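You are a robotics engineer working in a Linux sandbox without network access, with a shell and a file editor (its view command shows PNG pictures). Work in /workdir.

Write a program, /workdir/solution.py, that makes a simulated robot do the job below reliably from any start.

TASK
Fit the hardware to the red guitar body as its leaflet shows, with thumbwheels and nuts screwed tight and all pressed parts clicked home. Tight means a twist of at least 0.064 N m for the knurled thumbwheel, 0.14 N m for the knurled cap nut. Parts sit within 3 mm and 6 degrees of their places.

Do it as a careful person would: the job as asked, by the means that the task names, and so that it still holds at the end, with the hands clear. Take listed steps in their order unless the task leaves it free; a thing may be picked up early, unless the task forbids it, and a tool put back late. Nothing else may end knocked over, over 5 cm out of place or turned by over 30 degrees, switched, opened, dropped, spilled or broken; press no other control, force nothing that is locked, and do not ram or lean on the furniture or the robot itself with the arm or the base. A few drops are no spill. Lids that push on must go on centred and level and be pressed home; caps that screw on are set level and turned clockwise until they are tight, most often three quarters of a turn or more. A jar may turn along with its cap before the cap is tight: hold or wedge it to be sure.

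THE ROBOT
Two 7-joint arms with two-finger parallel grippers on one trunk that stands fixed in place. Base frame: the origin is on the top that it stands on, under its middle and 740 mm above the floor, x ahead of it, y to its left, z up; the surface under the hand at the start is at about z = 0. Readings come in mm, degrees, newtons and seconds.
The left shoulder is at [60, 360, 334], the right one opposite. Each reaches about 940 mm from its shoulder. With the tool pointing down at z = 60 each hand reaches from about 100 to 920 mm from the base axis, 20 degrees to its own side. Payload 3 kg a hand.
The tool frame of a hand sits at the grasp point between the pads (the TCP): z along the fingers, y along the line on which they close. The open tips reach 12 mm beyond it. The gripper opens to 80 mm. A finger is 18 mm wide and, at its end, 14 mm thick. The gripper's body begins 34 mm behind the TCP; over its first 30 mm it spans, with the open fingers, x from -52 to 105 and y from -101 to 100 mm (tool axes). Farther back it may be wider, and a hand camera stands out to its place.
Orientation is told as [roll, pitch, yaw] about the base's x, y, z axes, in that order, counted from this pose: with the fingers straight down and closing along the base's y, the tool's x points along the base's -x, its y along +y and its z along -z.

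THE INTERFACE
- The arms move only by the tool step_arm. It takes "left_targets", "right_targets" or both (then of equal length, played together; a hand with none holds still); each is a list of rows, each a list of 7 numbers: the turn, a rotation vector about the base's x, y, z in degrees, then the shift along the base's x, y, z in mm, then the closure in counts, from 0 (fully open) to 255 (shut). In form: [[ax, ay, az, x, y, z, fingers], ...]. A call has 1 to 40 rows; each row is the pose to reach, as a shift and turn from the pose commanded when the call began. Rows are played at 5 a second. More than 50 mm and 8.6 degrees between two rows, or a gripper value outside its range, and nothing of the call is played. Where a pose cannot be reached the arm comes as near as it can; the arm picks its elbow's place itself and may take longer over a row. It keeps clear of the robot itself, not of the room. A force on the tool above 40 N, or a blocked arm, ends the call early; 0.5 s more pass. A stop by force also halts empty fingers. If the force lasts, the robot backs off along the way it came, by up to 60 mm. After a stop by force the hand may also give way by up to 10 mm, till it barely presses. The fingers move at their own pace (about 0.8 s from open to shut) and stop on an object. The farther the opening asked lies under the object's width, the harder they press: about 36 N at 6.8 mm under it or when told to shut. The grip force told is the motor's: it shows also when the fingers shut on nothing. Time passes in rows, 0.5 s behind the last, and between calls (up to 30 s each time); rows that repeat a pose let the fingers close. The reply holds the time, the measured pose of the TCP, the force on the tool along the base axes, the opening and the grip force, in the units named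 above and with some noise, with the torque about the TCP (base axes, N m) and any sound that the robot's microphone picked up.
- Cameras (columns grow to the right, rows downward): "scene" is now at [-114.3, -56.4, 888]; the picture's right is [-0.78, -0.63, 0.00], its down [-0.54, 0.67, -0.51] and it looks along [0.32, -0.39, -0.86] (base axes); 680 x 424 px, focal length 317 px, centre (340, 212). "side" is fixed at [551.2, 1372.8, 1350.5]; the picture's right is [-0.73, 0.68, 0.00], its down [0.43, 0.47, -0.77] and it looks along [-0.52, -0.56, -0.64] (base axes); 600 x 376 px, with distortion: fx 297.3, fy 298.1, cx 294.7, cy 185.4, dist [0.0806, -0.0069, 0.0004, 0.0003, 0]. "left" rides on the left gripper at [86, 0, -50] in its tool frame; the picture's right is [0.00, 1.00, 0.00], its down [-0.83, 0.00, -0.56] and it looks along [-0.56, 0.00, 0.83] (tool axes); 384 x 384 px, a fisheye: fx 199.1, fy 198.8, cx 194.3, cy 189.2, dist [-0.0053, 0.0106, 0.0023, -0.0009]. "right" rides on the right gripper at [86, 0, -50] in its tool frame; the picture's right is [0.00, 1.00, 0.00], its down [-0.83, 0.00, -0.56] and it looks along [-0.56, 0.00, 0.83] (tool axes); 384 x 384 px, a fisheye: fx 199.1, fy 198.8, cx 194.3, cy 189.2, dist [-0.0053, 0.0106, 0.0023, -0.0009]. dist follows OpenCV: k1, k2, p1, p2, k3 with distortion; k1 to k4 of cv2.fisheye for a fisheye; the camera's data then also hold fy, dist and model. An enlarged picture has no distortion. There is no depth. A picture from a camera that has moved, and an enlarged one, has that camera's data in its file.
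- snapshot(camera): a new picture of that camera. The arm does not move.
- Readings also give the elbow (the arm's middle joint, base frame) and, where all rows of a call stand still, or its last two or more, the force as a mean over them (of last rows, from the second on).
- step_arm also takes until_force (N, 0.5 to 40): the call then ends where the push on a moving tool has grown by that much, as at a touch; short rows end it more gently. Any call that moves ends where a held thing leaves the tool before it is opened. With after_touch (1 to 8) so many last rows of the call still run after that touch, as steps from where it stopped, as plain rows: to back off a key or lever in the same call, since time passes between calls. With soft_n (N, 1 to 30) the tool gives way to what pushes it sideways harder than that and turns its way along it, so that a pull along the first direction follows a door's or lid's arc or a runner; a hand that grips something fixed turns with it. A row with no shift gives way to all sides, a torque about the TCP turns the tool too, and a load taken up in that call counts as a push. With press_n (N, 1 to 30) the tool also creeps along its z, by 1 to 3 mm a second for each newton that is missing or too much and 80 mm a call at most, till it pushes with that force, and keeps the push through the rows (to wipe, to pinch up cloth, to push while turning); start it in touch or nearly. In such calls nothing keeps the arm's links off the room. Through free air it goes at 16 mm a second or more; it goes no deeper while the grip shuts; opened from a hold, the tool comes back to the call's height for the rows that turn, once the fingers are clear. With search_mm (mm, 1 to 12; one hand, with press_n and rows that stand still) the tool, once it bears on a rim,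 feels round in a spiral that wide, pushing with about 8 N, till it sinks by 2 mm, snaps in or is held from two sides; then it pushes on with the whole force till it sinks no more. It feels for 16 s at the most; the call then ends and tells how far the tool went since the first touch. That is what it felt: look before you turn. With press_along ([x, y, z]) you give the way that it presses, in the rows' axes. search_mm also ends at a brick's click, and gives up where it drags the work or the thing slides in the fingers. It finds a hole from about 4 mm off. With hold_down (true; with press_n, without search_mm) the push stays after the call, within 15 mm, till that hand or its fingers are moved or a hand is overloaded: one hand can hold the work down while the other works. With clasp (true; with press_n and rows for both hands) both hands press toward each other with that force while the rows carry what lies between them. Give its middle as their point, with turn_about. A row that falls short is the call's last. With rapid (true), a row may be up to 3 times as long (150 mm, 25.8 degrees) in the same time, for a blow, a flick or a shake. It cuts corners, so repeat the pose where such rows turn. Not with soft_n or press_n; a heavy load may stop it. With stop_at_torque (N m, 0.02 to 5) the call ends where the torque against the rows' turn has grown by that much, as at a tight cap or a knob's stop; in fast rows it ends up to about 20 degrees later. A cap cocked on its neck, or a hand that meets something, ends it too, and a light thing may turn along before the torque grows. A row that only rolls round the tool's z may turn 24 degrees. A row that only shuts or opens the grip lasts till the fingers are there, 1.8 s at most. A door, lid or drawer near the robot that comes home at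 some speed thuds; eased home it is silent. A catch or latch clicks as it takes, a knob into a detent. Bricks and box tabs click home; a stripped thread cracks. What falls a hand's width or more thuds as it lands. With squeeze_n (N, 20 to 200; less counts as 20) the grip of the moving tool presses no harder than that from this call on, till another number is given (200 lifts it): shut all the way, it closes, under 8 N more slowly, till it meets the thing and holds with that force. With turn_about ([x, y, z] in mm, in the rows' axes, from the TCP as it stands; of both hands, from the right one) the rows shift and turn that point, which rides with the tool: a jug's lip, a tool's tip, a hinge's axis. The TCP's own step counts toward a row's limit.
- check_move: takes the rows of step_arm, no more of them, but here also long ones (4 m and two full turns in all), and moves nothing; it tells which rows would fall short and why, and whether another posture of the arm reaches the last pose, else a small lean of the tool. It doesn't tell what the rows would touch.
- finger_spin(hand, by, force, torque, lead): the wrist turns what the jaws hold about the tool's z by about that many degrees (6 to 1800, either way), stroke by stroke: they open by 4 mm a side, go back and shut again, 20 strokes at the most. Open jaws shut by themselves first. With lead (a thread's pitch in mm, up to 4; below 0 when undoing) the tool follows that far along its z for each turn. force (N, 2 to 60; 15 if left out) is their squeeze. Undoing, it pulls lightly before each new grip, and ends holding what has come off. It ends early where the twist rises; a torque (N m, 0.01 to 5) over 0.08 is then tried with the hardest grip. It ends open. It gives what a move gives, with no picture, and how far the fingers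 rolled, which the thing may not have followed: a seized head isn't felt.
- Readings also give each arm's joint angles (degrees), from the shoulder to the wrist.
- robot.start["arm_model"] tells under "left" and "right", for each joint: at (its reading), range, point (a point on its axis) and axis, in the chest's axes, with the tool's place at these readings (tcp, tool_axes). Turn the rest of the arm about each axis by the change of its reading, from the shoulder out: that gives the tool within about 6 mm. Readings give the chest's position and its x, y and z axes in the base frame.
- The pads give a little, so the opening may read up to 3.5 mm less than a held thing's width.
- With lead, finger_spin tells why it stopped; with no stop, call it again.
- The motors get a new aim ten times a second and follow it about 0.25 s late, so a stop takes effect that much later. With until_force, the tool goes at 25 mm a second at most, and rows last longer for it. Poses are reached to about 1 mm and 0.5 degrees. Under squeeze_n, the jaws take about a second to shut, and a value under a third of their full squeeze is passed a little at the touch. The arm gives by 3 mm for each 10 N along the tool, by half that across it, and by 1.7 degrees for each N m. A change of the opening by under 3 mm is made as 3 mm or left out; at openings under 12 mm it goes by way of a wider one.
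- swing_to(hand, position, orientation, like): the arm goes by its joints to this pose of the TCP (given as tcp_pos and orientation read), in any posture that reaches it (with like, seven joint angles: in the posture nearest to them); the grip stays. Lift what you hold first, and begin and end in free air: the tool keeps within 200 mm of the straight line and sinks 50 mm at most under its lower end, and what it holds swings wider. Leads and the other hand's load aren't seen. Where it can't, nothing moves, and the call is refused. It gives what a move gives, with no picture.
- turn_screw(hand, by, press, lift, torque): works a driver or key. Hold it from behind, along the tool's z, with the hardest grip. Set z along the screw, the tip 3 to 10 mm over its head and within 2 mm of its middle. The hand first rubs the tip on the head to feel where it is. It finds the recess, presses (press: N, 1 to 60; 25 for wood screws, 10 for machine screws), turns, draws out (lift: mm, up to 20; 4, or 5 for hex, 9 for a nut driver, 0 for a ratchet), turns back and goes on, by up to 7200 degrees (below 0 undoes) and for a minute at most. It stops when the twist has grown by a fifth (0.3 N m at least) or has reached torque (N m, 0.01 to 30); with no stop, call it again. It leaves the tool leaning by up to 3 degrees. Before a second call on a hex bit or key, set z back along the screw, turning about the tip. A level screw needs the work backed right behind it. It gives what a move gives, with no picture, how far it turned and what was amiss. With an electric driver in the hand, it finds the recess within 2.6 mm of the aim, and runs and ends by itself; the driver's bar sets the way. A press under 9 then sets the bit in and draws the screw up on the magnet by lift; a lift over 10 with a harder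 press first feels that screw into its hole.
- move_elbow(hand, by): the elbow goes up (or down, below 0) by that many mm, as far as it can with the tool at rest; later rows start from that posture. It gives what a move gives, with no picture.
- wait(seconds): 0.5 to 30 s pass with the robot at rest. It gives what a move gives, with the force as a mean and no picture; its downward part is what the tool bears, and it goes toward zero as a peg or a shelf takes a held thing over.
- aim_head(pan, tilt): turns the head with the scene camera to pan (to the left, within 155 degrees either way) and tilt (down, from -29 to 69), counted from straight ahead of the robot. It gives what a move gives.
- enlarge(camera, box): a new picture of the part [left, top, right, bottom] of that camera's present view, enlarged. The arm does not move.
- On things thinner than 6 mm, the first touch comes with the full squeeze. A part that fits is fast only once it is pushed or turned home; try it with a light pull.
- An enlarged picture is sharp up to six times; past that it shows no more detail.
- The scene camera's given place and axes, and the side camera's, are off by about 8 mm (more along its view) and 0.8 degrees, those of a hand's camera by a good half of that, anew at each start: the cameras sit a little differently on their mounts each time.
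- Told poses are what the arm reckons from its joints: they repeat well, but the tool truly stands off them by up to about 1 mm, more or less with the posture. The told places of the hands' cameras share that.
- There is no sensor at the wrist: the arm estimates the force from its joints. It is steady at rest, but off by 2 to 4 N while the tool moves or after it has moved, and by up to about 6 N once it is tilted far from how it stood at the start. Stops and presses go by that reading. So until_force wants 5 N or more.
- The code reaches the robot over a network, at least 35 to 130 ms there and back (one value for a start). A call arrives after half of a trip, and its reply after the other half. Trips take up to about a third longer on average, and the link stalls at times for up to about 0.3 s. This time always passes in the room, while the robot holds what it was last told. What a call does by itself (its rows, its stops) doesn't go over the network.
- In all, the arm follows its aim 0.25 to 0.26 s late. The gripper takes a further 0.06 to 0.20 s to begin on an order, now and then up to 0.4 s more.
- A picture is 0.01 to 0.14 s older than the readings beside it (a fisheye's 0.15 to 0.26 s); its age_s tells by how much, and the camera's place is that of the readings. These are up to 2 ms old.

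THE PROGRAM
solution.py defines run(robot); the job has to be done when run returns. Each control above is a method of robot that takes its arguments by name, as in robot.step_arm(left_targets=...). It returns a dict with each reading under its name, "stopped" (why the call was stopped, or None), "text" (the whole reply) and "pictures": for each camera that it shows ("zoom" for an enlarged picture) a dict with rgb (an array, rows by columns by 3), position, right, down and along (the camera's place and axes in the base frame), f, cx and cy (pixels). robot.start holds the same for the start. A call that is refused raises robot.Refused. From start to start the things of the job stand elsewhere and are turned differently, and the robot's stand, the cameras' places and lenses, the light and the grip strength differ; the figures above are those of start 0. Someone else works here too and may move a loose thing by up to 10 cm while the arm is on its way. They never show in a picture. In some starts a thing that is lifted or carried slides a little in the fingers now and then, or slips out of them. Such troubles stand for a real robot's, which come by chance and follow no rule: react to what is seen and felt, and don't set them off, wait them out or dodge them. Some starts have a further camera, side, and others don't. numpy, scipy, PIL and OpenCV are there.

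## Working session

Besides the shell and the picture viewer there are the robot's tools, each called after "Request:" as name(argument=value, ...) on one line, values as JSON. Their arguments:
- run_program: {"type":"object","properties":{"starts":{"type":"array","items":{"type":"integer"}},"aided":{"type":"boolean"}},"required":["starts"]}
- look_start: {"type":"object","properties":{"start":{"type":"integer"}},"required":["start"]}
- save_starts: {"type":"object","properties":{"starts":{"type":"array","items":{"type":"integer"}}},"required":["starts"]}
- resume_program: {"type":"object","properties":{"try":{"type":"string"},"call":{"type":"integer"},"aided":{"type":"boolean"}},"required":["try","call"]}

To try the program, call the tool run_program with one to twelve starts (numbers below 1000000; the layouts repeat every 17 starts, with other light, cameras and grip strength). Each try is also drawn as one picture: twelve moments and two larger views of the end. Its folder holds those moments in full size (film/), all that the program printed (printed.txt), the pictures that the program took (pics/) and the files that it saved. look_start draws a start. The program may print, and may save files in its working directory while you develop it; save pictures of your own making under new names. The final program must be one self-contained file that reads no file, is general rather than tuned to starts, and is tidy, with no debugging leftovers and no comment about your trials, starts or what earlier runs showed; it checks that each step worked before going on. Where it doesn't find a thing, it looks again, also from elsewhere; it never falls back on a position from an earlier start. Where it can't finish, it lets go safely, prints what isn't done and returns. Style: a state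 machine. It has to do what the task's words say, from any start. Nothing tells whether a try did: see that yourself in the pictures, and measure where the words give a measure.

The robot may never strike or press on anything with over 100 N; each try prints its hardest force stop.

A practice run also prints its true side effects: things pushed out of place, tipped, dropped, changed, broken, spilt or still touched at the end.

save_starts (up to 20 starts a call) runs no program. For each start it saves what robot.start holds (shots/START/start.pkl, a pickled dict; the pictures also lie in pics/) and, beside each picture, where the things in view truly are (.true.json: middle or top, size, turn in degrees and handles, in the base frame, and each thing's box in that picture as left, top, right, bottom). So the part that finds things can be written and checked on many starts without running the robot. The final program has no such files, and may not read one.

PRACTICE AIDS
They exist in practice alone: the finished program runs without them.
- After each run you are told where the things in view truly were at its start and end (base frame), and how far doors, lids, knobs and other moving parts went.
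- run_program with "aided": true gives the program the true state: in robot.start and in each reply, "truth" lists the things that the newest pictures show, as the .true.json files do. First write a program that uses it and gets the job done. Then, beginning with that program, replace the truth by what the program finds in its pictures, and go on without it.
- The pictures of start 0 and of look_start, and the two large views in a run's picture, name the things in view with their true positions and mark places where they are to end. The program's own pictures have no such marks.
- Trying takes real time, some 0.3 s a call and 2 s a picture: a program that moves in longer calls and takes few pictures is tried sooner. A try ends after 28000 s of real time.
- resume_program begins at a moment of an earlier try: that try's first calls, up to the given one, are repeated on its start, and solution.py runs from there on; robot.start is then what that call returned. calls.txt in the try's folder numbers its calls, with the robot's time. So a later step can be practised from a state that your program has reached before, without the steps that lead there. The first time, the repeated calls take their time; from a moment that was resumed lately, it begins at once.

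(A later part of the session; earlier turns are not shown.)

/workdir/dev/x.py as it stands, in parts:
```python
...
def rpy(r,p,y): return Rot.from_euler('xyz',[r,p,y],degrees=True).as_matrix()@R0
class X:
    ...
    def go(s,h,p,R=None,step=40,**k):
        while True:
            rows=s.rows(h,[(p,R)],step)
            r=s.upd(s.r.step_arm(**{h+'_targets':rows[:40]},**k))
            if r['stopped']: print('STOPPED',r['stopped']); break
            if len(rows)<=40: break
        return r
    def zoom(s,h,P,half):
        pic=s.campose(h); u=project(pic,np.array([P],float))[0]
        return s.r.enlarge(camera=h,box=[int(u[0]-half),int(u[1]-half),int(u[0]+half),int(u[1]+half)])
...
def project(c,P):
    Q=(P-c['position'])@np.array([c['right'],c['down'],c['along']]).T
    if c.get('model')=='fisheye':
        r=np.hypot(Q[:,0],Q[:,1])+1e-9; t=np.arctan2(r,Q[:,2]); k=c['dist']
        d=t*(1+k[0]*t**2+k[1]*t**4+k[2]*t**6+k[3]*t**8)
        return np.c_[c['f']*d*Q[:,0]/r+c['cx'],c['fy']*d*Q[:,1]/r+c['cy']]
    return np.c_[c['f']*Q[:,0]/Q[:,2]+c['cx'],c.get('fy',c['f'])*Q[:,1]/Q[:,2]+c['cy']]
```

```bash
cd /workdir; cat runs/005_start2/printed.txt | cut -c1-420; cat > dev/mont.py <<'E'
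import cv2,glob,sys,numpy as np
def mont(files,out,cols=3,scale=1,label=True):
    ims=[]
    for f in files:
        im=cv2.imread(f) if isinstance(f,str) else f
        if scale!=1: im=cv2.resize(im,None,fx=scale,fy=scale,interpolation=cv2.INTER_CUBIC if scale>1 else cv2.INTER_AREA)
        if label and isinstance(f,str): cv2.putText(im,f.split('/')[-1][:-4],(3,12),0,0.4,(0,255,255),1)
        ims.append(im)
    H=max(i.shape[0] for i in ims); W=max(i.shape[1] for i in ims)
    rows=(len(ims)+cols-1)//cols
    M=np.zeros((rows*H,cols*W,3),np.uint8)
    for k,i in enumerate(ims): M[k//cols*H:k//cols*H+i.shape[0],k%cols*W:k%cols*W+i.shape[1]]=i
    cv2.imwrite(out,M)
if __name__=='__main__':
    mont(sys.argv[4:],sys.argv[1],int(sys.argv[2]),float(sys.argv[3]))
E
python3 dev/mont.py pics/a.png 3 1.2 $(ls runs/005_start2/pics/*.png | tail -6)
```

```text
/workdir/runs/005_start2 2
t 1.9968156814575195
t 3.9858100414276123
t 5.189774513244629 dict_keys(['stopped', 'text', 'taken', 'pictures'])
1.14 times; it has an f, cx and cy of its own {'position': array([ 343.6, -130.8,  300.9]), 'right': array([0.0016, 1.    , 0.0028]), 'down': array([ 0.8269, -0.0029,  0.5624]), 'along': array([ 0.5624,  0.0015, -0.8269]), 'f': 227.3, 'cx': 197.5, 'cy': 368.1, 'age_s': 0.227, 'rgb': (384, 384, 3)}
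t 5.825076580047607
0.45 times; it has an f, cx and cy of its own {'position': array([ 343.6, -130.8,  300.9]), 'right': array([0.0015, 1.    , 0.0027]), 'down': array([ 0.8269, -0.0028,  0.5624]), 'along': array([ 0.5624,  0.0014, -0.8269]), 'f': 89.5, 'cx': 191.8, 'cy': 191.8, 'age_s': 0.248, 'rgb': (384, 384, 3)}
t 6.458105087280273
3.68 times; it has an f, cx and cy of its own {'position': array([ 343.6, -130.8,  300.9]), 'right': array([0.0015, 1.    , 0.0027]), 'down': array([ 0.8269, -0.0028,  0.5623]), 'along': array([ 0.5623,  0.0014, -0.8269]), 'f': 733.0, 'cx': 202.9, 'cy': 764.5, 'age_s': 0.244, 'rgb': (384, 384, 3)}
t 7.06010890007019
1.72 times; it has an f, cx and cy of its own {'position': array([ 343.6, -130.8,  300.9]), 'right': array([0.0015, 1.    , 0.0026]), 'down': array([ 0.827 , -0.0027,  0.5623]), 'along': array([ 0.5623,  0.0013, -0.827 ]), 'f': 341.8, 'cx': 559.4, 'cy': 306.5, 'age_s': 0.231, 'rgb': (384, 384, 3)}
t 7.574049949645996
2.35 times; it has an f, cx and cy of its own {'position': array([ 343.6, -130.8,  300.9]), 'right': array([0.0015, 1.    , 0.0026]), 'down': array([ 0.827 , -0.0027,  0.5623]), 'along': array([ 0.5623,  0.0013, -0.827 ]), 'f': 467.0, 'cx': 189.5, 'cy': 510.5, 'age_s': 0.228, 'rgb': (384, 384, 3)}
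t 8.252098321914673
dict_keys(['stopped', 'text', '2.35 times; it has an f, cx and cy of its own', 'pictures'])
{'stopped': None, 'text': 'right hand would fall short: row 1, 2 (row 1: joint 2, 4 at its end (1 is at the shoulder); short by 114.0 mm and 0.0 degrees; no clear posture reaches the last pose from here)', 'right hand would fall short': 'row 1, 2 (row 1: joint 2, 4 at its end (1 is at the shoulder); short by 114.0 mm and 0.0 degrees; no clear posture reaches the last pose from here)', 'pictures': {}}
{'stopped': None, 'text': 'right hand would fall short: row 1, 2 (row 1: joint 2, 4 at its end (1 is at the shoulder); short by 99.0 mm and 0.0 degrees; no clear posture reaches the last pose from here)', 'right hand would fall short': 'row 1, 2 (row 1: joint 2, 4 at its end (1 is at the shoulder); short by 99.0 mm and 0.0 degrees; no clear posture reaches the last pose from here)', 'pictures': {}}
{'stopped': None, 'text': 'right hand would fall short: row 1, 2 (row 1: the arm would meet the other arm; short by 231.0 mm and 0.0 degrees; no clear posture reaches the last pose from here)', 'right hand would fall short': 'row 1, 2 (row 1: the arm would meet the other arm; short by 231.0 mm and 0.0 degrees; no clear posture reaches the last pose from here)', 'pictures': {}}
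t 9.94699239730835
```

View /workdir/pics/a.png

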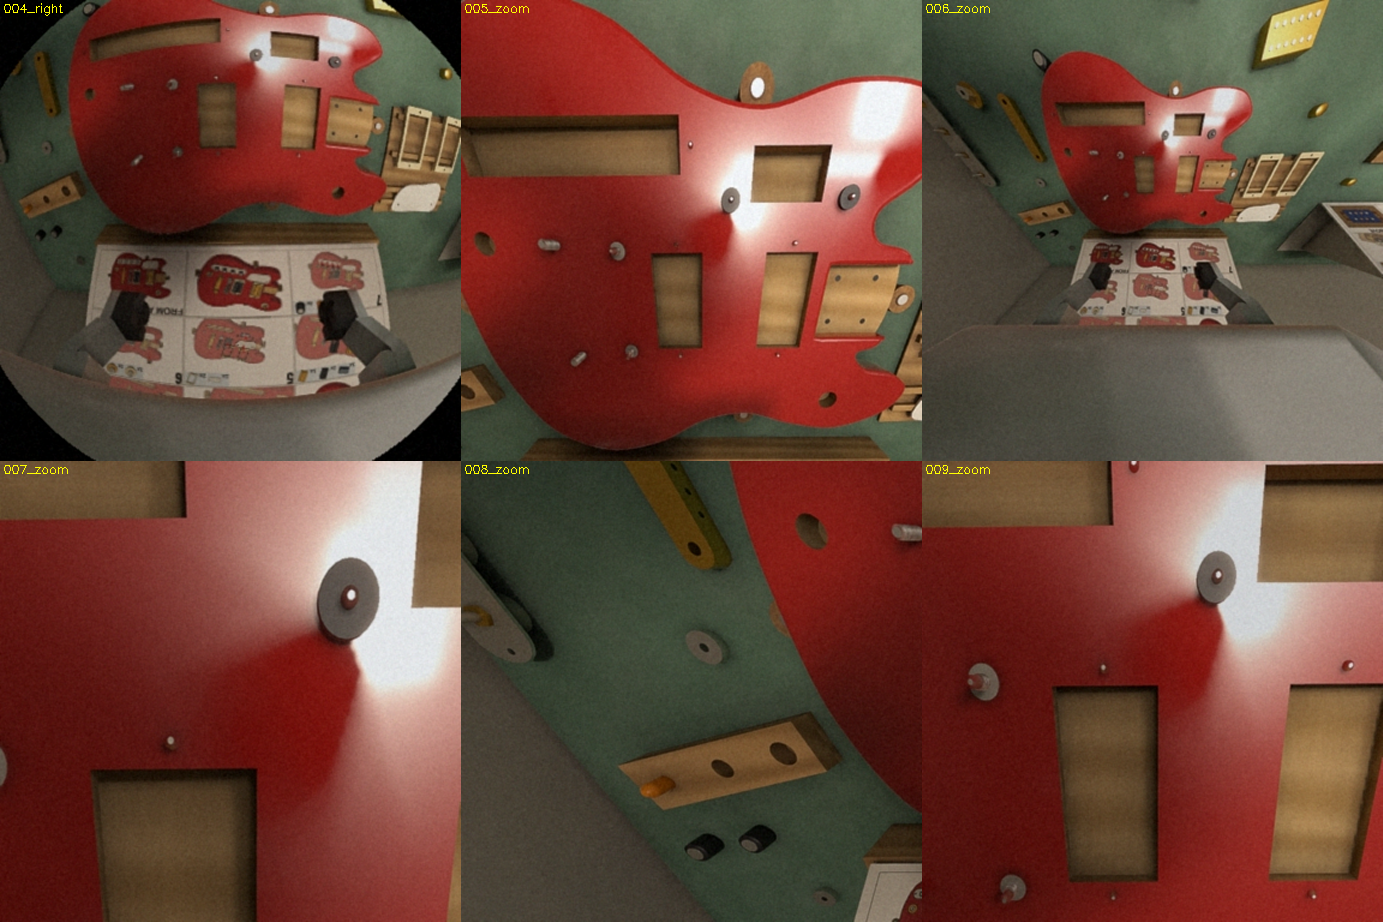

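```bash
cd /workdir; cat > solution.py <<'E'
import sys,os,time
sys.path.insert(0,'/workdir/dev')
from x import *
def run(robot):
    x=X(robot)
    def views(h,P,half,yaw=0,H=110):
        P=np.array(P,float); R=rpy(0,0,yaw); f=-R[:,0]
        for fw,z in ((0,H),(120,H-20)):
            x.go(h,[*(P[:2]+f[:2]*(86-fw)),z+P[2]],R)
            r=x.zoom(h,P,half)
    x.go('left',[435,292,354])
    x.go('right',[430,-130,250],rpy(0,0,0))
    views('right',[420,-60,45],70,H=90)
    views('right',[420,-140,45],70,H=90)
    views('right',[420,-230,45],70,H=90)
    views('right',[340,-230,45],90,H=90)
    views('right',[399,-418,4],25,yaw=-30)
    views('right',[440,-440,22],60,yaw=-30)
    views('right',[505,-306,9],25,yaw=0,H=130)
    views('right',[304,-390,7],70,yaw=0)
    views('right',[256,-444,13],25,yaw=0)
    views('right',[321,-540,15],90,yaw=-45,H=130)
    x.go('right',[300,-620,250],rpy(0,0,-45))
    x.go('left',[430,250,200])
    views('left',[388,170,18],90)
    views('left',[484,175,16],70)
    views('left',[203,67,10],50,yaw=-60)
    views('left',[132,50,10],40,yaw=-60)
    views('left',[144,-94,10],50,yaw=-70)
    r=robot.snapshot(camera='scene'); print(r.get('truth'))
    r=robot.snapshot(camera='left'); print(r.get('truth'))
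E
```

```text
(no output)
```

Request:
run_program(starts=[2], aided=true)

```text
start 2: the program crashed; ended at 18 s after 16 calls; force stops 0; side effects: none; picture: runs/006_start2/film.png
truly, at the start (base frame, mm): gold pickup middle [203.0, 67.0, 10.0], turned 9.0 degrees; black pickup middle [144.0, -94.0, 10.0], turned 173.0 degrees; preamp battery middle [132.0, 50.0, 9.0], turned -137.0 degrees; guitar bridge middle [115.0, -474.0, 8.0], turned 150.0 degrees; gold tailpiece middle [304.0, -390.0, 7.0], turned 97.0 degrees; cream pickup ring middle [387.0, 212.0, 18.0], turned -88.0 degrees; cream pickup ring middle [389.0, 128.0, 18.0], turned -88.0 degrees; white pickguard middle [484.0, 175.0, 16.0], turned -88.0 degrees; four-pot control panel middle [321.0, -540.0, 15.0], turned -178.0 degrees; black control knob middle [221.0, -304.0, 9.0], turned 152.0 degrees; black control knob middle [565.0, -516.0, 9.0], turned -4.0 degrees; black control knob middle [505.0, -306.0, 9.0], turned 44.0 degrees; black control knob middle [556.0, -463.0, 9.0], turned 38.0 degrees; toggle switch middle [115.0, -248.0, 19.0], turned -108.0 degrees; orange switch cap middle [492.0, -489.0, 31.0], turned -77.0 degrees; gold output jack middle [256.0, -444.0, 13.0], turned -15.0 degrees
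truly, at the end (base frame, mm): gold pickup middle [203.0, 67.0, 10.0], turned 9.0 degrees; black pickup middle [144.0, -94.0, 10.0], turned 173.0 degrees; preamp battery middle [132.0, 50.0, 9.0], turned -137.0 degrees; guitar bridge middle [115.0, -474.0, 8.0], turned 150.0 degrees; gold tailpiece middle [304.0, -390.0, 7.0], turned 97.0 degrees; cream pickup ring middle [387.0, 212.0, 18.0], turned -88.0 degrees; cream pickup ring middle [389.0, 128.0, 18.0], turned -88.0 degrees; white pickguard middle [484.0, 175.0, 16.0], turned -88.0 degrees; four-pot control panel middle [321.0, -540.0, 15.0], turned -178.0 degrees; black control knob middle [221.0, -304.0, 9.0], turned 152.0 degrees; black control knob middle [565.0, -516.0, 9.0], turned -4.0 degrees; black control knob middle [556.0, -463.0, 9.0], turned 38.0 degrees; toggle switch middle [115.0, -248.0, 19.0], turned -108.0 degrees; orange switch cap middle [492.0, -489.0, 31.0], turned -77.0 degrees; gold output jack middle [256.0, -444.0, 13.0], turned -15.0 degrees; knurled thumbwheel middle [399.0, -418.0, 4.0], turned 13.0 degrees
Traceback (most recent call last):
  File "solution.py", line 16, in run
    views('right',[340,-230,45],90,H=90)
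    ~~~~~^^^^^^^^^^^^^^^^^^^^^^^^^^^^^^^
  File "solution.py", line 10, in views
    r=x.zoom(h,P,half)
  File "/workdir/dev/x.py", line 32, in zoom
    return s.r.enlarge(camera=h,box=[int(u[0]-half),int(u[1]-half),int(u[0]+half),int(u[1]+half)])
           ~~~~~~~~~~~^^^^^^^^^^^^^^^^^^^^^^^^^^^^^^^^^^^^^^^^^^^^^^^^^^^^^^^^^^^^^^^^^^^^^^^^^^^^
Refused: -19 is not a number from 0 to 384
```

```bash
cd /workdir; python3 - <<'E'
s=open('dev/x.py').read()
s=s.replace("box=[int(u[0]-half),int(u[1]-half),int(u[0]+half),int(u[1]+half)]","box=[int(np.clip(v,0,384)) for v in (u[0]-half,u[1]-half,u[0]+half,u[1]+half)]")
open('dev/x.py','w').write(s)
E
```

```text
(no output)
```

Request:
run_program(starts=[2], aided=true)

```text
start 2: the program ran to its end; ended at 60 s after 66 calls; force stops 3, the hardest at 63 N; side effects: none; picture: runs/007_start2/film.png
truly, at the start (base frame, mm): gold pickup middle [203.0, 67.0, 10.0], turned 9.0 degrees; black pickup middle [144.0, -94.0, 10.0], turned 173.0 degrees; preamp battery middle [132.0, 50.0, 9.0], turned -137.0 degrees; guitar bridge middle [115.0, -474.0, 8.0], turned 150.0 degrees; gold tailpiece middle [304.0, -390.0, 7.0], turned 97.0 degrees; cream pickup ring middle [387.0, 212.0, 18.0], turned -88.0 degrees; cream pickup ring middle [389.0, 128.0, 18.0], turned -88.0 degrees; white pickguard middle [484.0, 175.0, 16.0], turned -88.0 degrees; four-pot control panel middle [321.0, -540.0, 15.0], turned -178.0 degrees; black control knob middle [221.0, -304.0, 9.0], turned 152.0 degrees; black control knob middle [565.0, -516.0, 9.0], turned -4.0 degrees; black control knob middle [505.0, -306.0, 9.0], turned 44.0 degrees; black control knob middle [556.0, -463.0, 9.0], turned 38.0 degrees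; toggle switch middle [115.0, -248.0, 19.0], turned -108.0 degrees; orange switch cap middle [492.0, -489.0, 31.0], turned -77.0 degrees; gold output jack middle [256.0, -444.0, 13.0], turned -15.0 degrees
truly, at the end (base frame, mm): gold pickup middle [203.0, 67.0, 10.0], turned 9.0 degrees; black pickup middle [144.0, -94.0, 10.0], turned 173.0 degrees; preamp battery middle [132.0, 50.0, 9.0], turned -137.0 degrees; guitar bridge middle [115.0, -474.0, 8.0], turned 150.0 degrees; gold tailpiece middle [304.0, -390.0, 7.0], turned 97.0 degrees; cream pickup ring middle [387.0, 212.0, 18.0], turned -88.0 degrees; cream pickup ring middle [389.0, 128.0, 18.0], turned -88.0 degrees; white pickguard middle [484.0, 175.0, 16.0], turned -88.0 degrees; four-pot control panel middle [321.0, -540.0, 15.0], turned -178.0 degrees; black control knob middle [221.0, -304.0, 9.0], turned 152.0 degrees; black control knob middle [565.0, -516.0, 9.0], turned -4.0 degrees; black control knob middle [505.0, -306.0, 9.0], turned 44.0 degrees; black control knob middle [556.0, -463.0, 9.0], turned 38.0 degrees; toggle switch middle [115.0, -248.0, 19.0], turned -108.0 degrees; orange switch cap middle [492.0, -489.0, 31.0], turned -77.0 degrees; gold output jack middle [256.0, -444.0, 13.0], turned -15.0 degrees
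], 'size': [11.0, 11.0, 18.0], 'yaw': -77.0, 'tilt': 0, 'foot_top_z': [22.0, 40.0]}, {'name': 'gold output jack', 'centre': [256.0, -444.0, 13.0], 'size': [30.0, 30.0, 26.0], 'yaw': -15.0, 'tilt': 0, 'foot_top_z': [0.0, 26.0]}]
[{'name': 'gold pickup', 'centre': [203.0, 67.0, 10.0], 'size': [38.0, 70.0, 20.0], 'yaw': 9.0, 'tilt': 0, 'foot_top_z': [0.0, 21.0]}, {'name': 'black pickup', 'centre': [144.0, -94.0, 10.0], 'size': [38.0, 70.0, 20.0], 'yaw': 173.0, 'tilt': 0, 'foot_top_z': [0.0, 21.0]}, {'name': 'preamp battery', 'centre': [132.0, 50.0, 9.0], 'size': [48.0, 26.0, 17.0], 'yaw': -137.0, 'tilt': 0, 'foot_top_z': [0.0, 17.0]}, {'name': 'guitar bridge', 'centre': [115.0, -474.0, 8.0], 'size': [15.0, 88.0, 15.0], 'yaw': 150.0, 'tilt': 0, 'foot_top_z': [0.0, 15.0]}, {'name': 'gold tailpiece', 'centre': [304.0, -390.0, 7.0], 'size': [19.0, 102.0, 13.0], 'yaw': 97.0, 'tilt': 0, 'foot_top_z': [0.0, 13.0]}, {'name': 'cream pickup ring', 'centre': [387.0, 212.0, 18.0], 'size': [48.0, 92.0, 7.0], 'yaw': -88.0, 'tilt': 0, 'foot_top_z': [14.0, 21.0]}, {'name': 'cream pickup ring', 'centre': [389.0, 128.0, 18.0], 'size': [48.0, 92.0, 7.0], 'yaw': -88.0, 'tilt': 0, 'foot_top_z': [14.0, 21.0]}, {'name': 'white pickguard', 'centre': [484.0, 175.0, 16.0], 'size': [108.0, 55.0, 3.0], 'yaw': -88.0, 'tilt': 0, 'foot_top_z': [14.0, 17.0]}, {'name': 'four-pot control panel', 'centre': [321.0, -540.0, 15.0], 'size': [170.0, 34.0, 30.0], 'yaw': -178.0, 'tilt': 0, 'foot_top_z': [0.0, 30.0]}, {'name': 'black control knob', 'centre': [221.0, -304.0, 9.0], 'size': [20.0, 20.0, 18.0], 'yaw': 152.0, 'tilt': 0, 'foot_top_z': [0.0, 18.0]}, {'name': 'black control knob', 'centre': [565.0, -516.0, 9.0], 'size': [20.0, 20.0, 18.0], 'yaw': -4.0, 'tilt': 0, 'foot_top_z': [0.0, 18.0]}, {'name': 'black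 control knob', 'centre': [505.0, -306.0, 9.0], 'size': [20.0, 20.0, 18.0], 'yaw': 44.0, 'tilt': 0, 'foot_top_z': [0.0, 18.0]}, {'name': 'black control knob', 'centre': [556.0, -463.0, 9.0], 'size': [20.0, 20.0, 18.0], 'yaw': 38.0, 'tilt': 0, 'foot_top_z': [0.0, 18.0]}, {'name': 'toggle switch', 'centre': [115.0, -248.0, 19.0], 'size': [32.0, 32.0, 37.0], 'yaw': -108.0, 'tilt': 0, 'foot_top_z': [0.0, 37.0]}, {'name': 'orange switch cap', 'centre': [492.0, -489.0, 31.0], 'size': [11.0, 11.0, 18.0], 'yaw': -77.0, 'tilt': 0, 'foot_top_z': [22.0, 40.0]}, {'name': 'gold output jack', 'centre': [256.0, -444.0, 13.0], 'size': [30.0, 30.0, 26.0], 'yaw': -15.0, 'tilt': 0, 'foot_top_z': [0.0, 26.0]}]
```

```bash
cd /workdir; grep STOP runs/007_start2/printed.txt; sed -n 1,70p runs/007_start2/calls.txt | grep -v enlarge | head -40; Z=($(ls runs/007_start2/pics/*zoom.png)); python3 dev/mont.py pics/a.png 4 1 ${Z[@]:0:12};  python3 dev/mont.py pics/b.png 4 1 ${Z[@]:12:12}; python3 dev/mont.py pics/c.png 4 1 ${Z[@]:24:12}
```

```text
STOPPED stopped in row 4 (right hand): the force on the tool passed its limit at 63 N (the readings are from after the stop); the commanded pose is now the measured one
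STOPPED stopped in row 2 (right hand): the force on the tool passed its limit at 40 N (the readings are from after the stop); the commanded pose is now the measured one
STOPPED stopped in row 2 (right hand): the force on the tool passed its limit at 47 N (the readings are from after the stop); the commanded pose is now the measured one
1 3.4 s step_arm
2 6.6 s step_arm
3 8.1 s step_arm
5 10.5 s step_arm
7 12.0 s step_arm
9 13.6 s step_arm
11 15.3 s step_arm
13 16.9 s step_arm
15 18.0 s step_arm
17 22.1 s step_arm
19 24.6 s step_arm
21 26.2 s step_arm
23 27.9 s step_arm
25 29.5 s step_arm
27 31.4 s step_arm
29 33.0 s step_arm
31 34.4 s step_arm
33 36.0 s step_arm
35 37.2 s step_arm
37 38.5 s step_arm
39 40.0 s step_arm
41 41.1 s step_arm
43 42.2 s step_arm
44 44.4 s step_arm
45 45.6 s step_arm
47 47.2 s step_arm
49 49.3 s step_arm
51 50.9 s step_arm
53 54.0 s step_arm
55 55.4 s step_arm
57 56.5 s step_arm
59 57.7 s step_arm
61 58.9 s step_arm
63 59.8 s step_arm
65 60.0 s snapshot
66 60.2 s snapshot
```

View /workdir/pics/a.png

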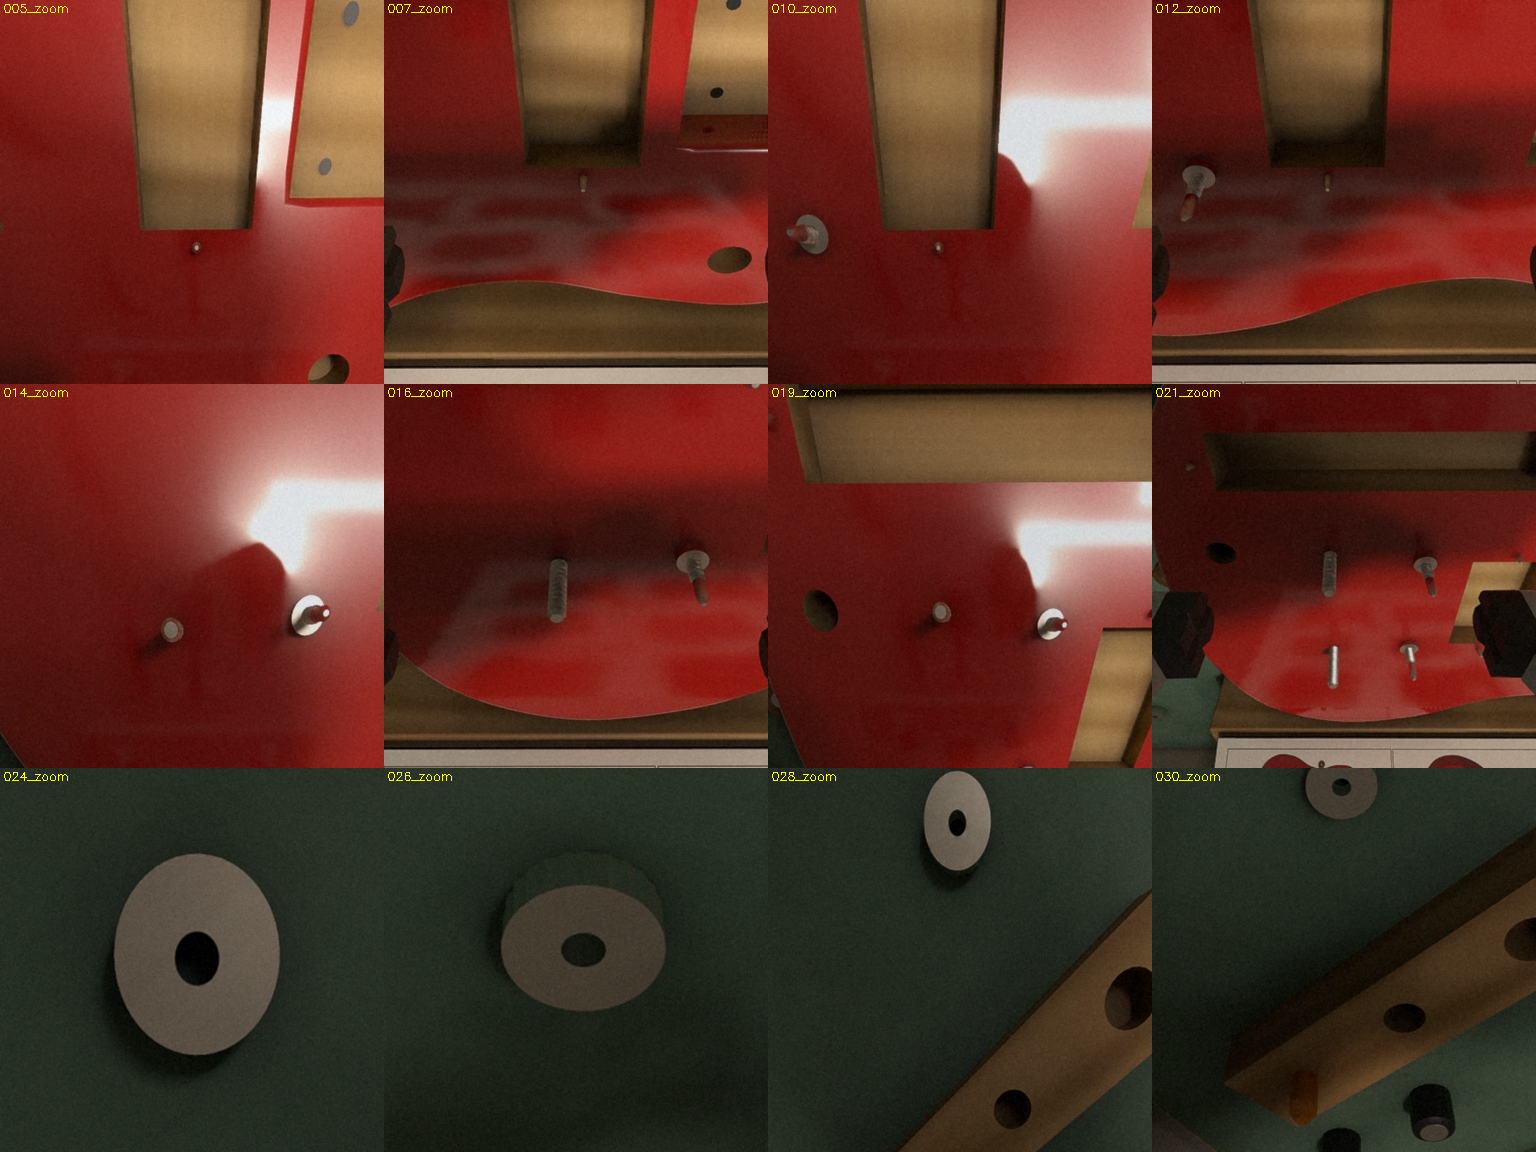

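View /workdir/pics/b.png

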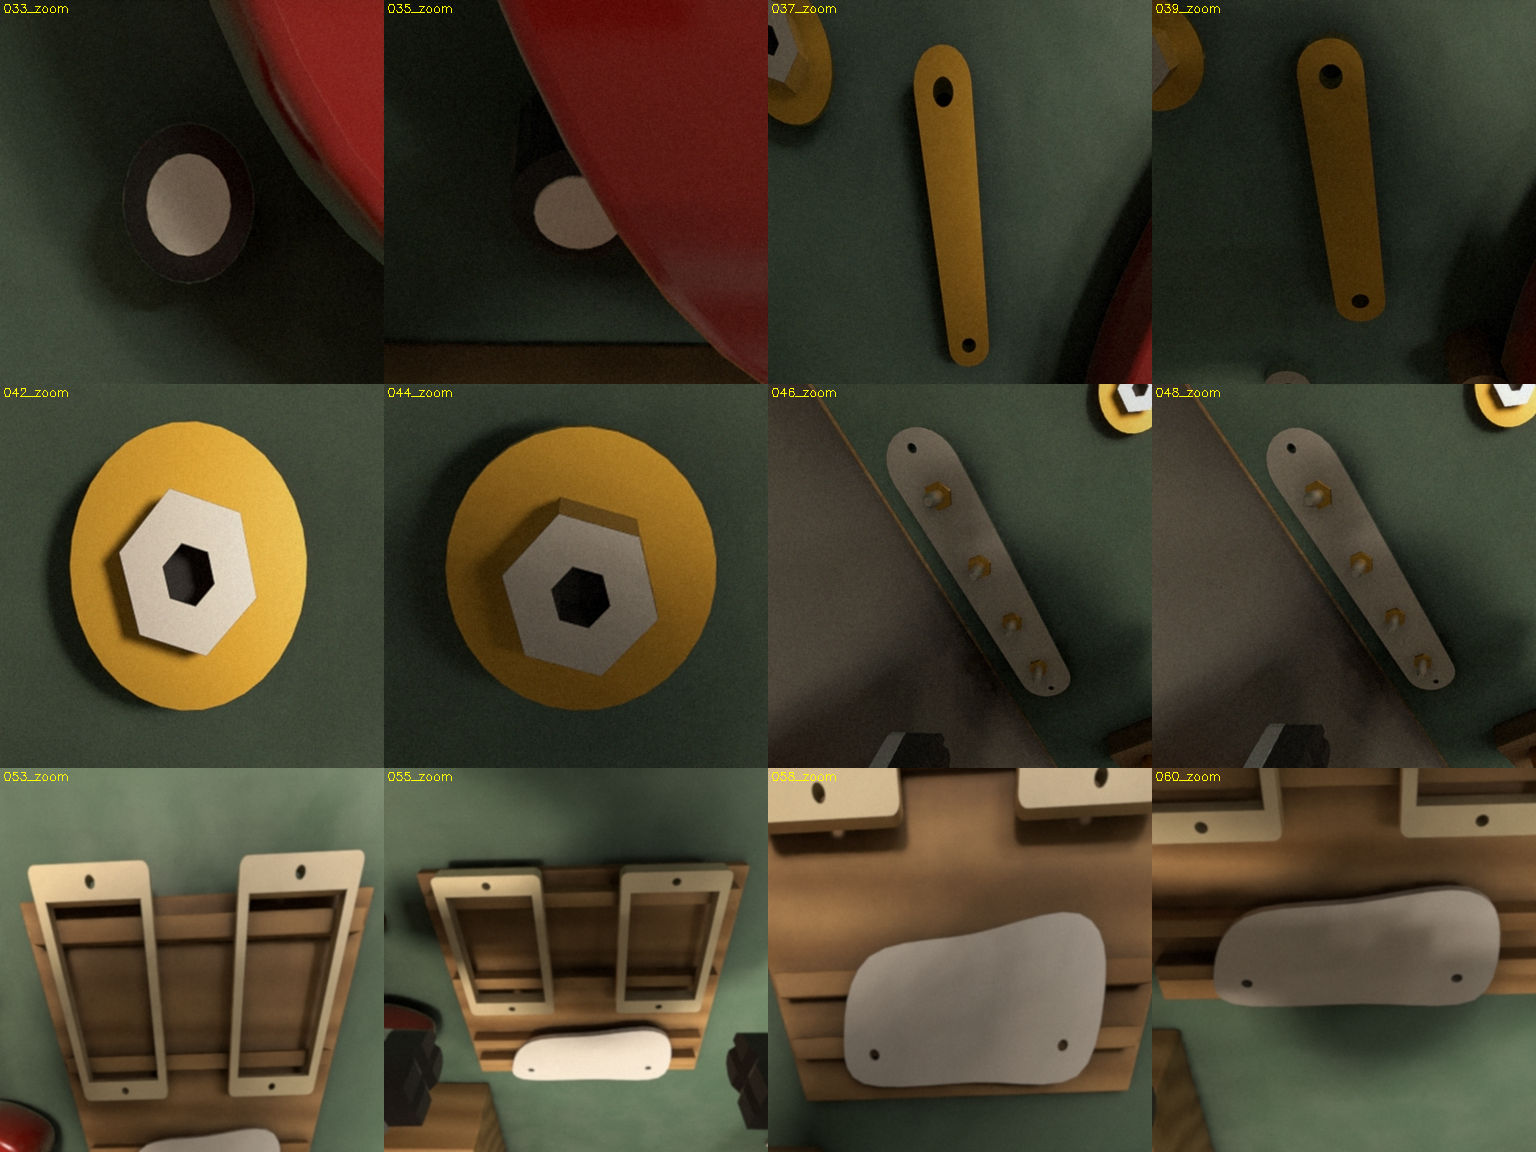

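View /workdir/pics/c.png

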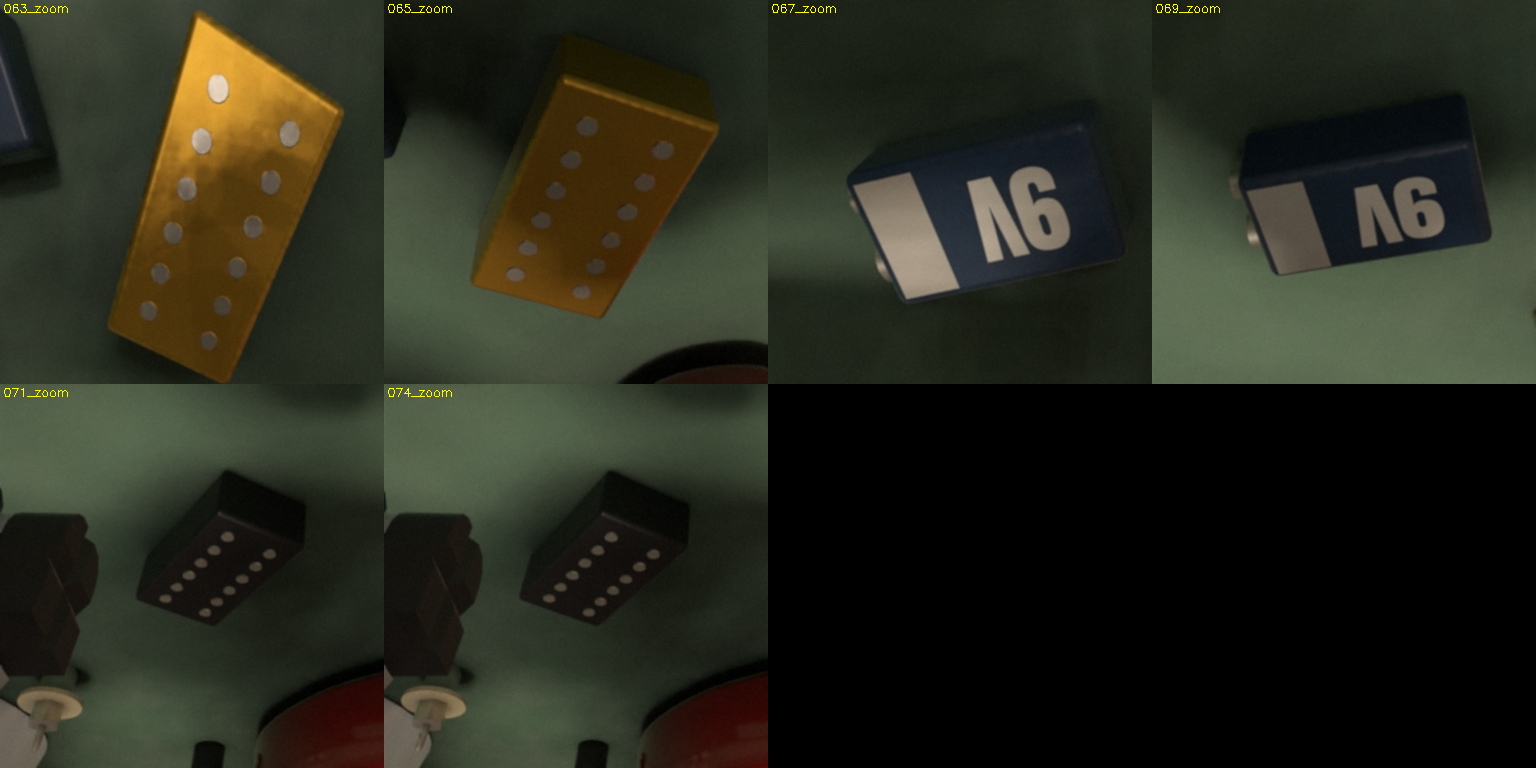

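View /workdir/runs/007_start2/film.png

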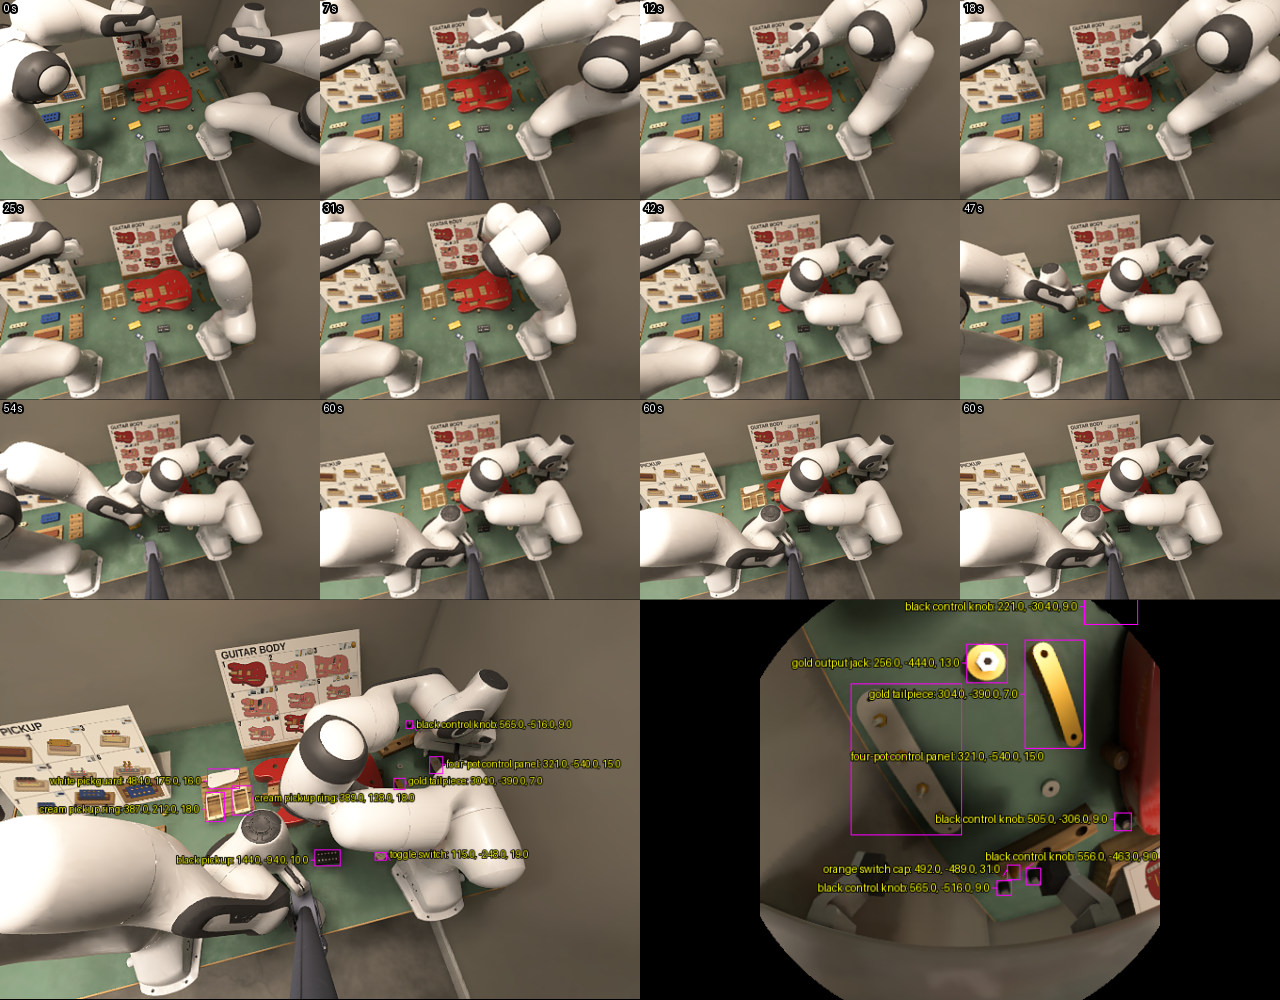

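```bash
cd /workdir; python3 dev/mont.py pics/a.png 3 0.8 $(for s in 0 1 2 3 4 5 6 7 8 9 10 11; do echo shots/$s/pics/000_side.png; done)
```

```text
(no output)
```

View /workdir/pics/a.png

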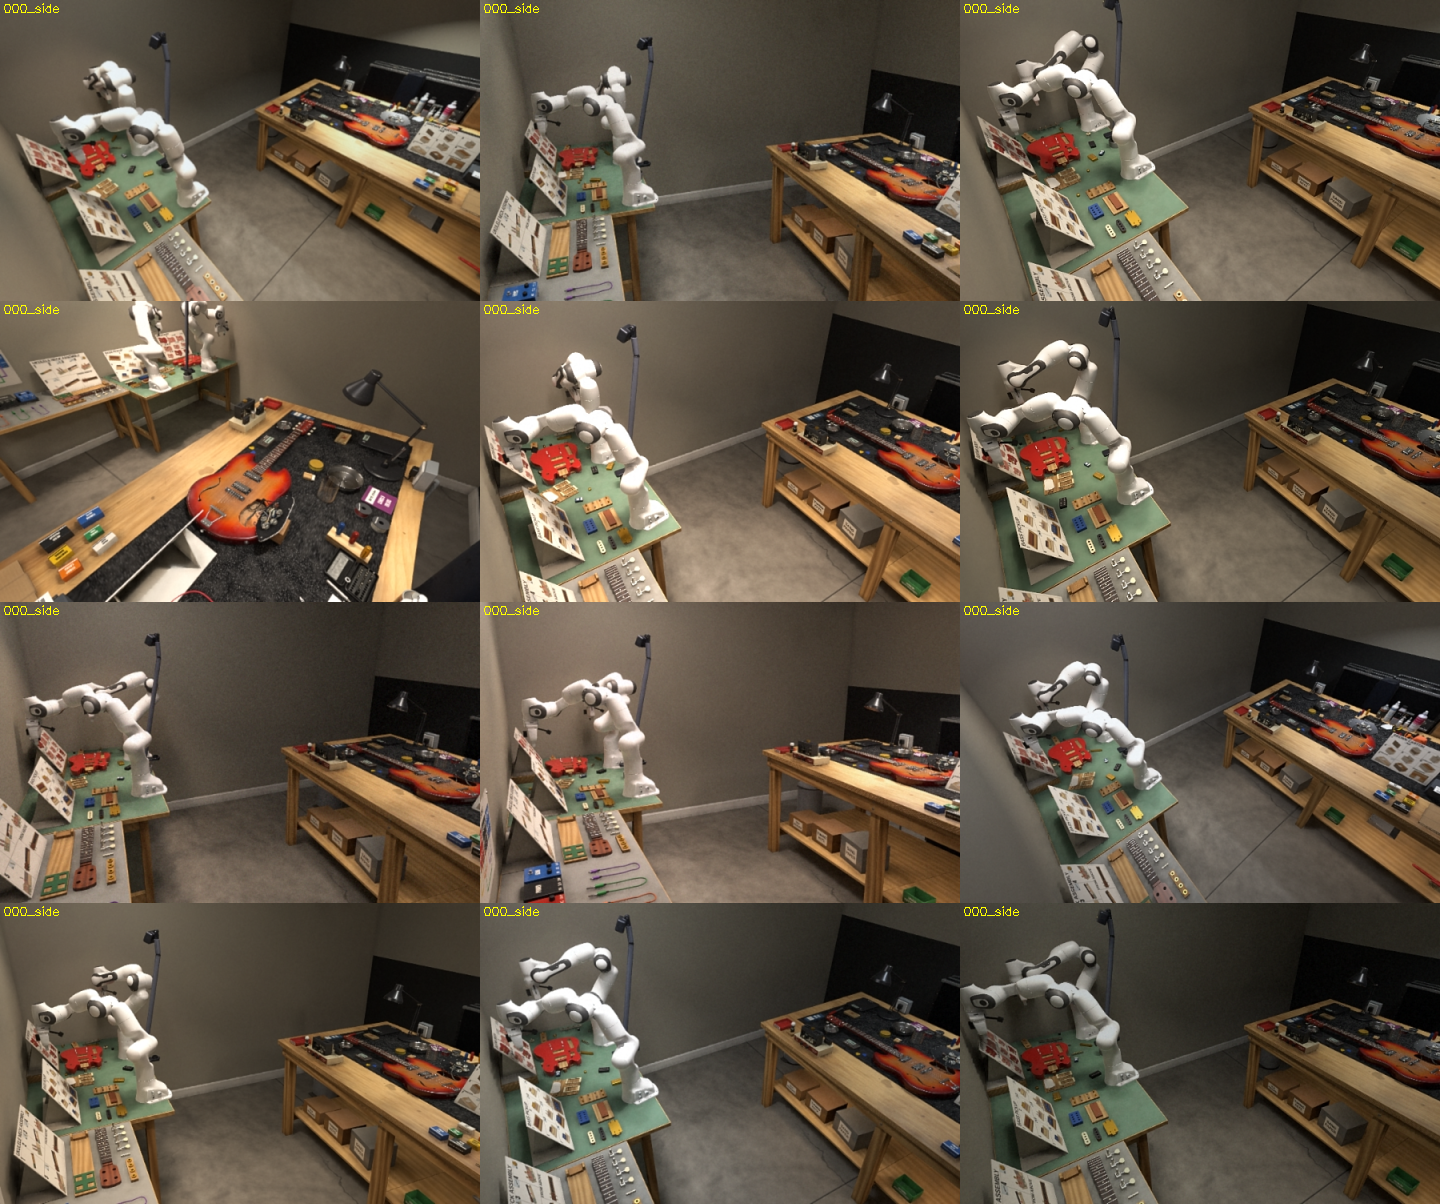

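```bash
cd /workdir; cat > dev/ortho0.py <<'E'
import sys,pickle; sys.path.insert(0,'dev')
from x import *; from mont import mont
def ortho(c,x0,x1,y0,y1,res,z=0):
    xs=np.arange(x1,x0,-res); ys=np.arange(y1,y0,-res)
    Xg,Yg=np.meshgrid(xs,ys,indexing='ij')
    P=np.c_[Xg.ravel(),Yg.ravel(),np.full(Xg.size,z)]
    u=project(c,P).astype(np.float32).reshape(*Xg.shape,2)
    return cv2.remap(c['rgb'],u[...,0],u[...,1],cv2.INTER_LINEAR)
if __name__=='__main__':
  ims=[]
  for s in [0,2,3,8,12,16]:
    st=pickle.load(open(f'shots/{s}/start.pkl','rb'))
    for h in ('left','right'):
        o=ortho(st['pictures'][h],-200,900,-1150,700,2.5)[...,::-1].copy()
        for x in range(0,900,200): cv2.line(o,(0,int((900-x)/2.5)),(10,int((900-x)/2.5)),(0,255,255)); 
        for y in range(-1000,700,200): cv2.line(o,(int((700-y)/2.5),0),(int((700-y)/2.5),10),(0,255,255)); cv2.putText(o,str(y),(int((700-y)/2.5)-12,22),0,.35,(0,255,255))
        ims.append(o)
  mont(ims[:6],'pics/a.png',2); mont(ims[6:],'pics/b.png',2)
E
python3 dev/ortho0.py
```

```text
(no output)
```

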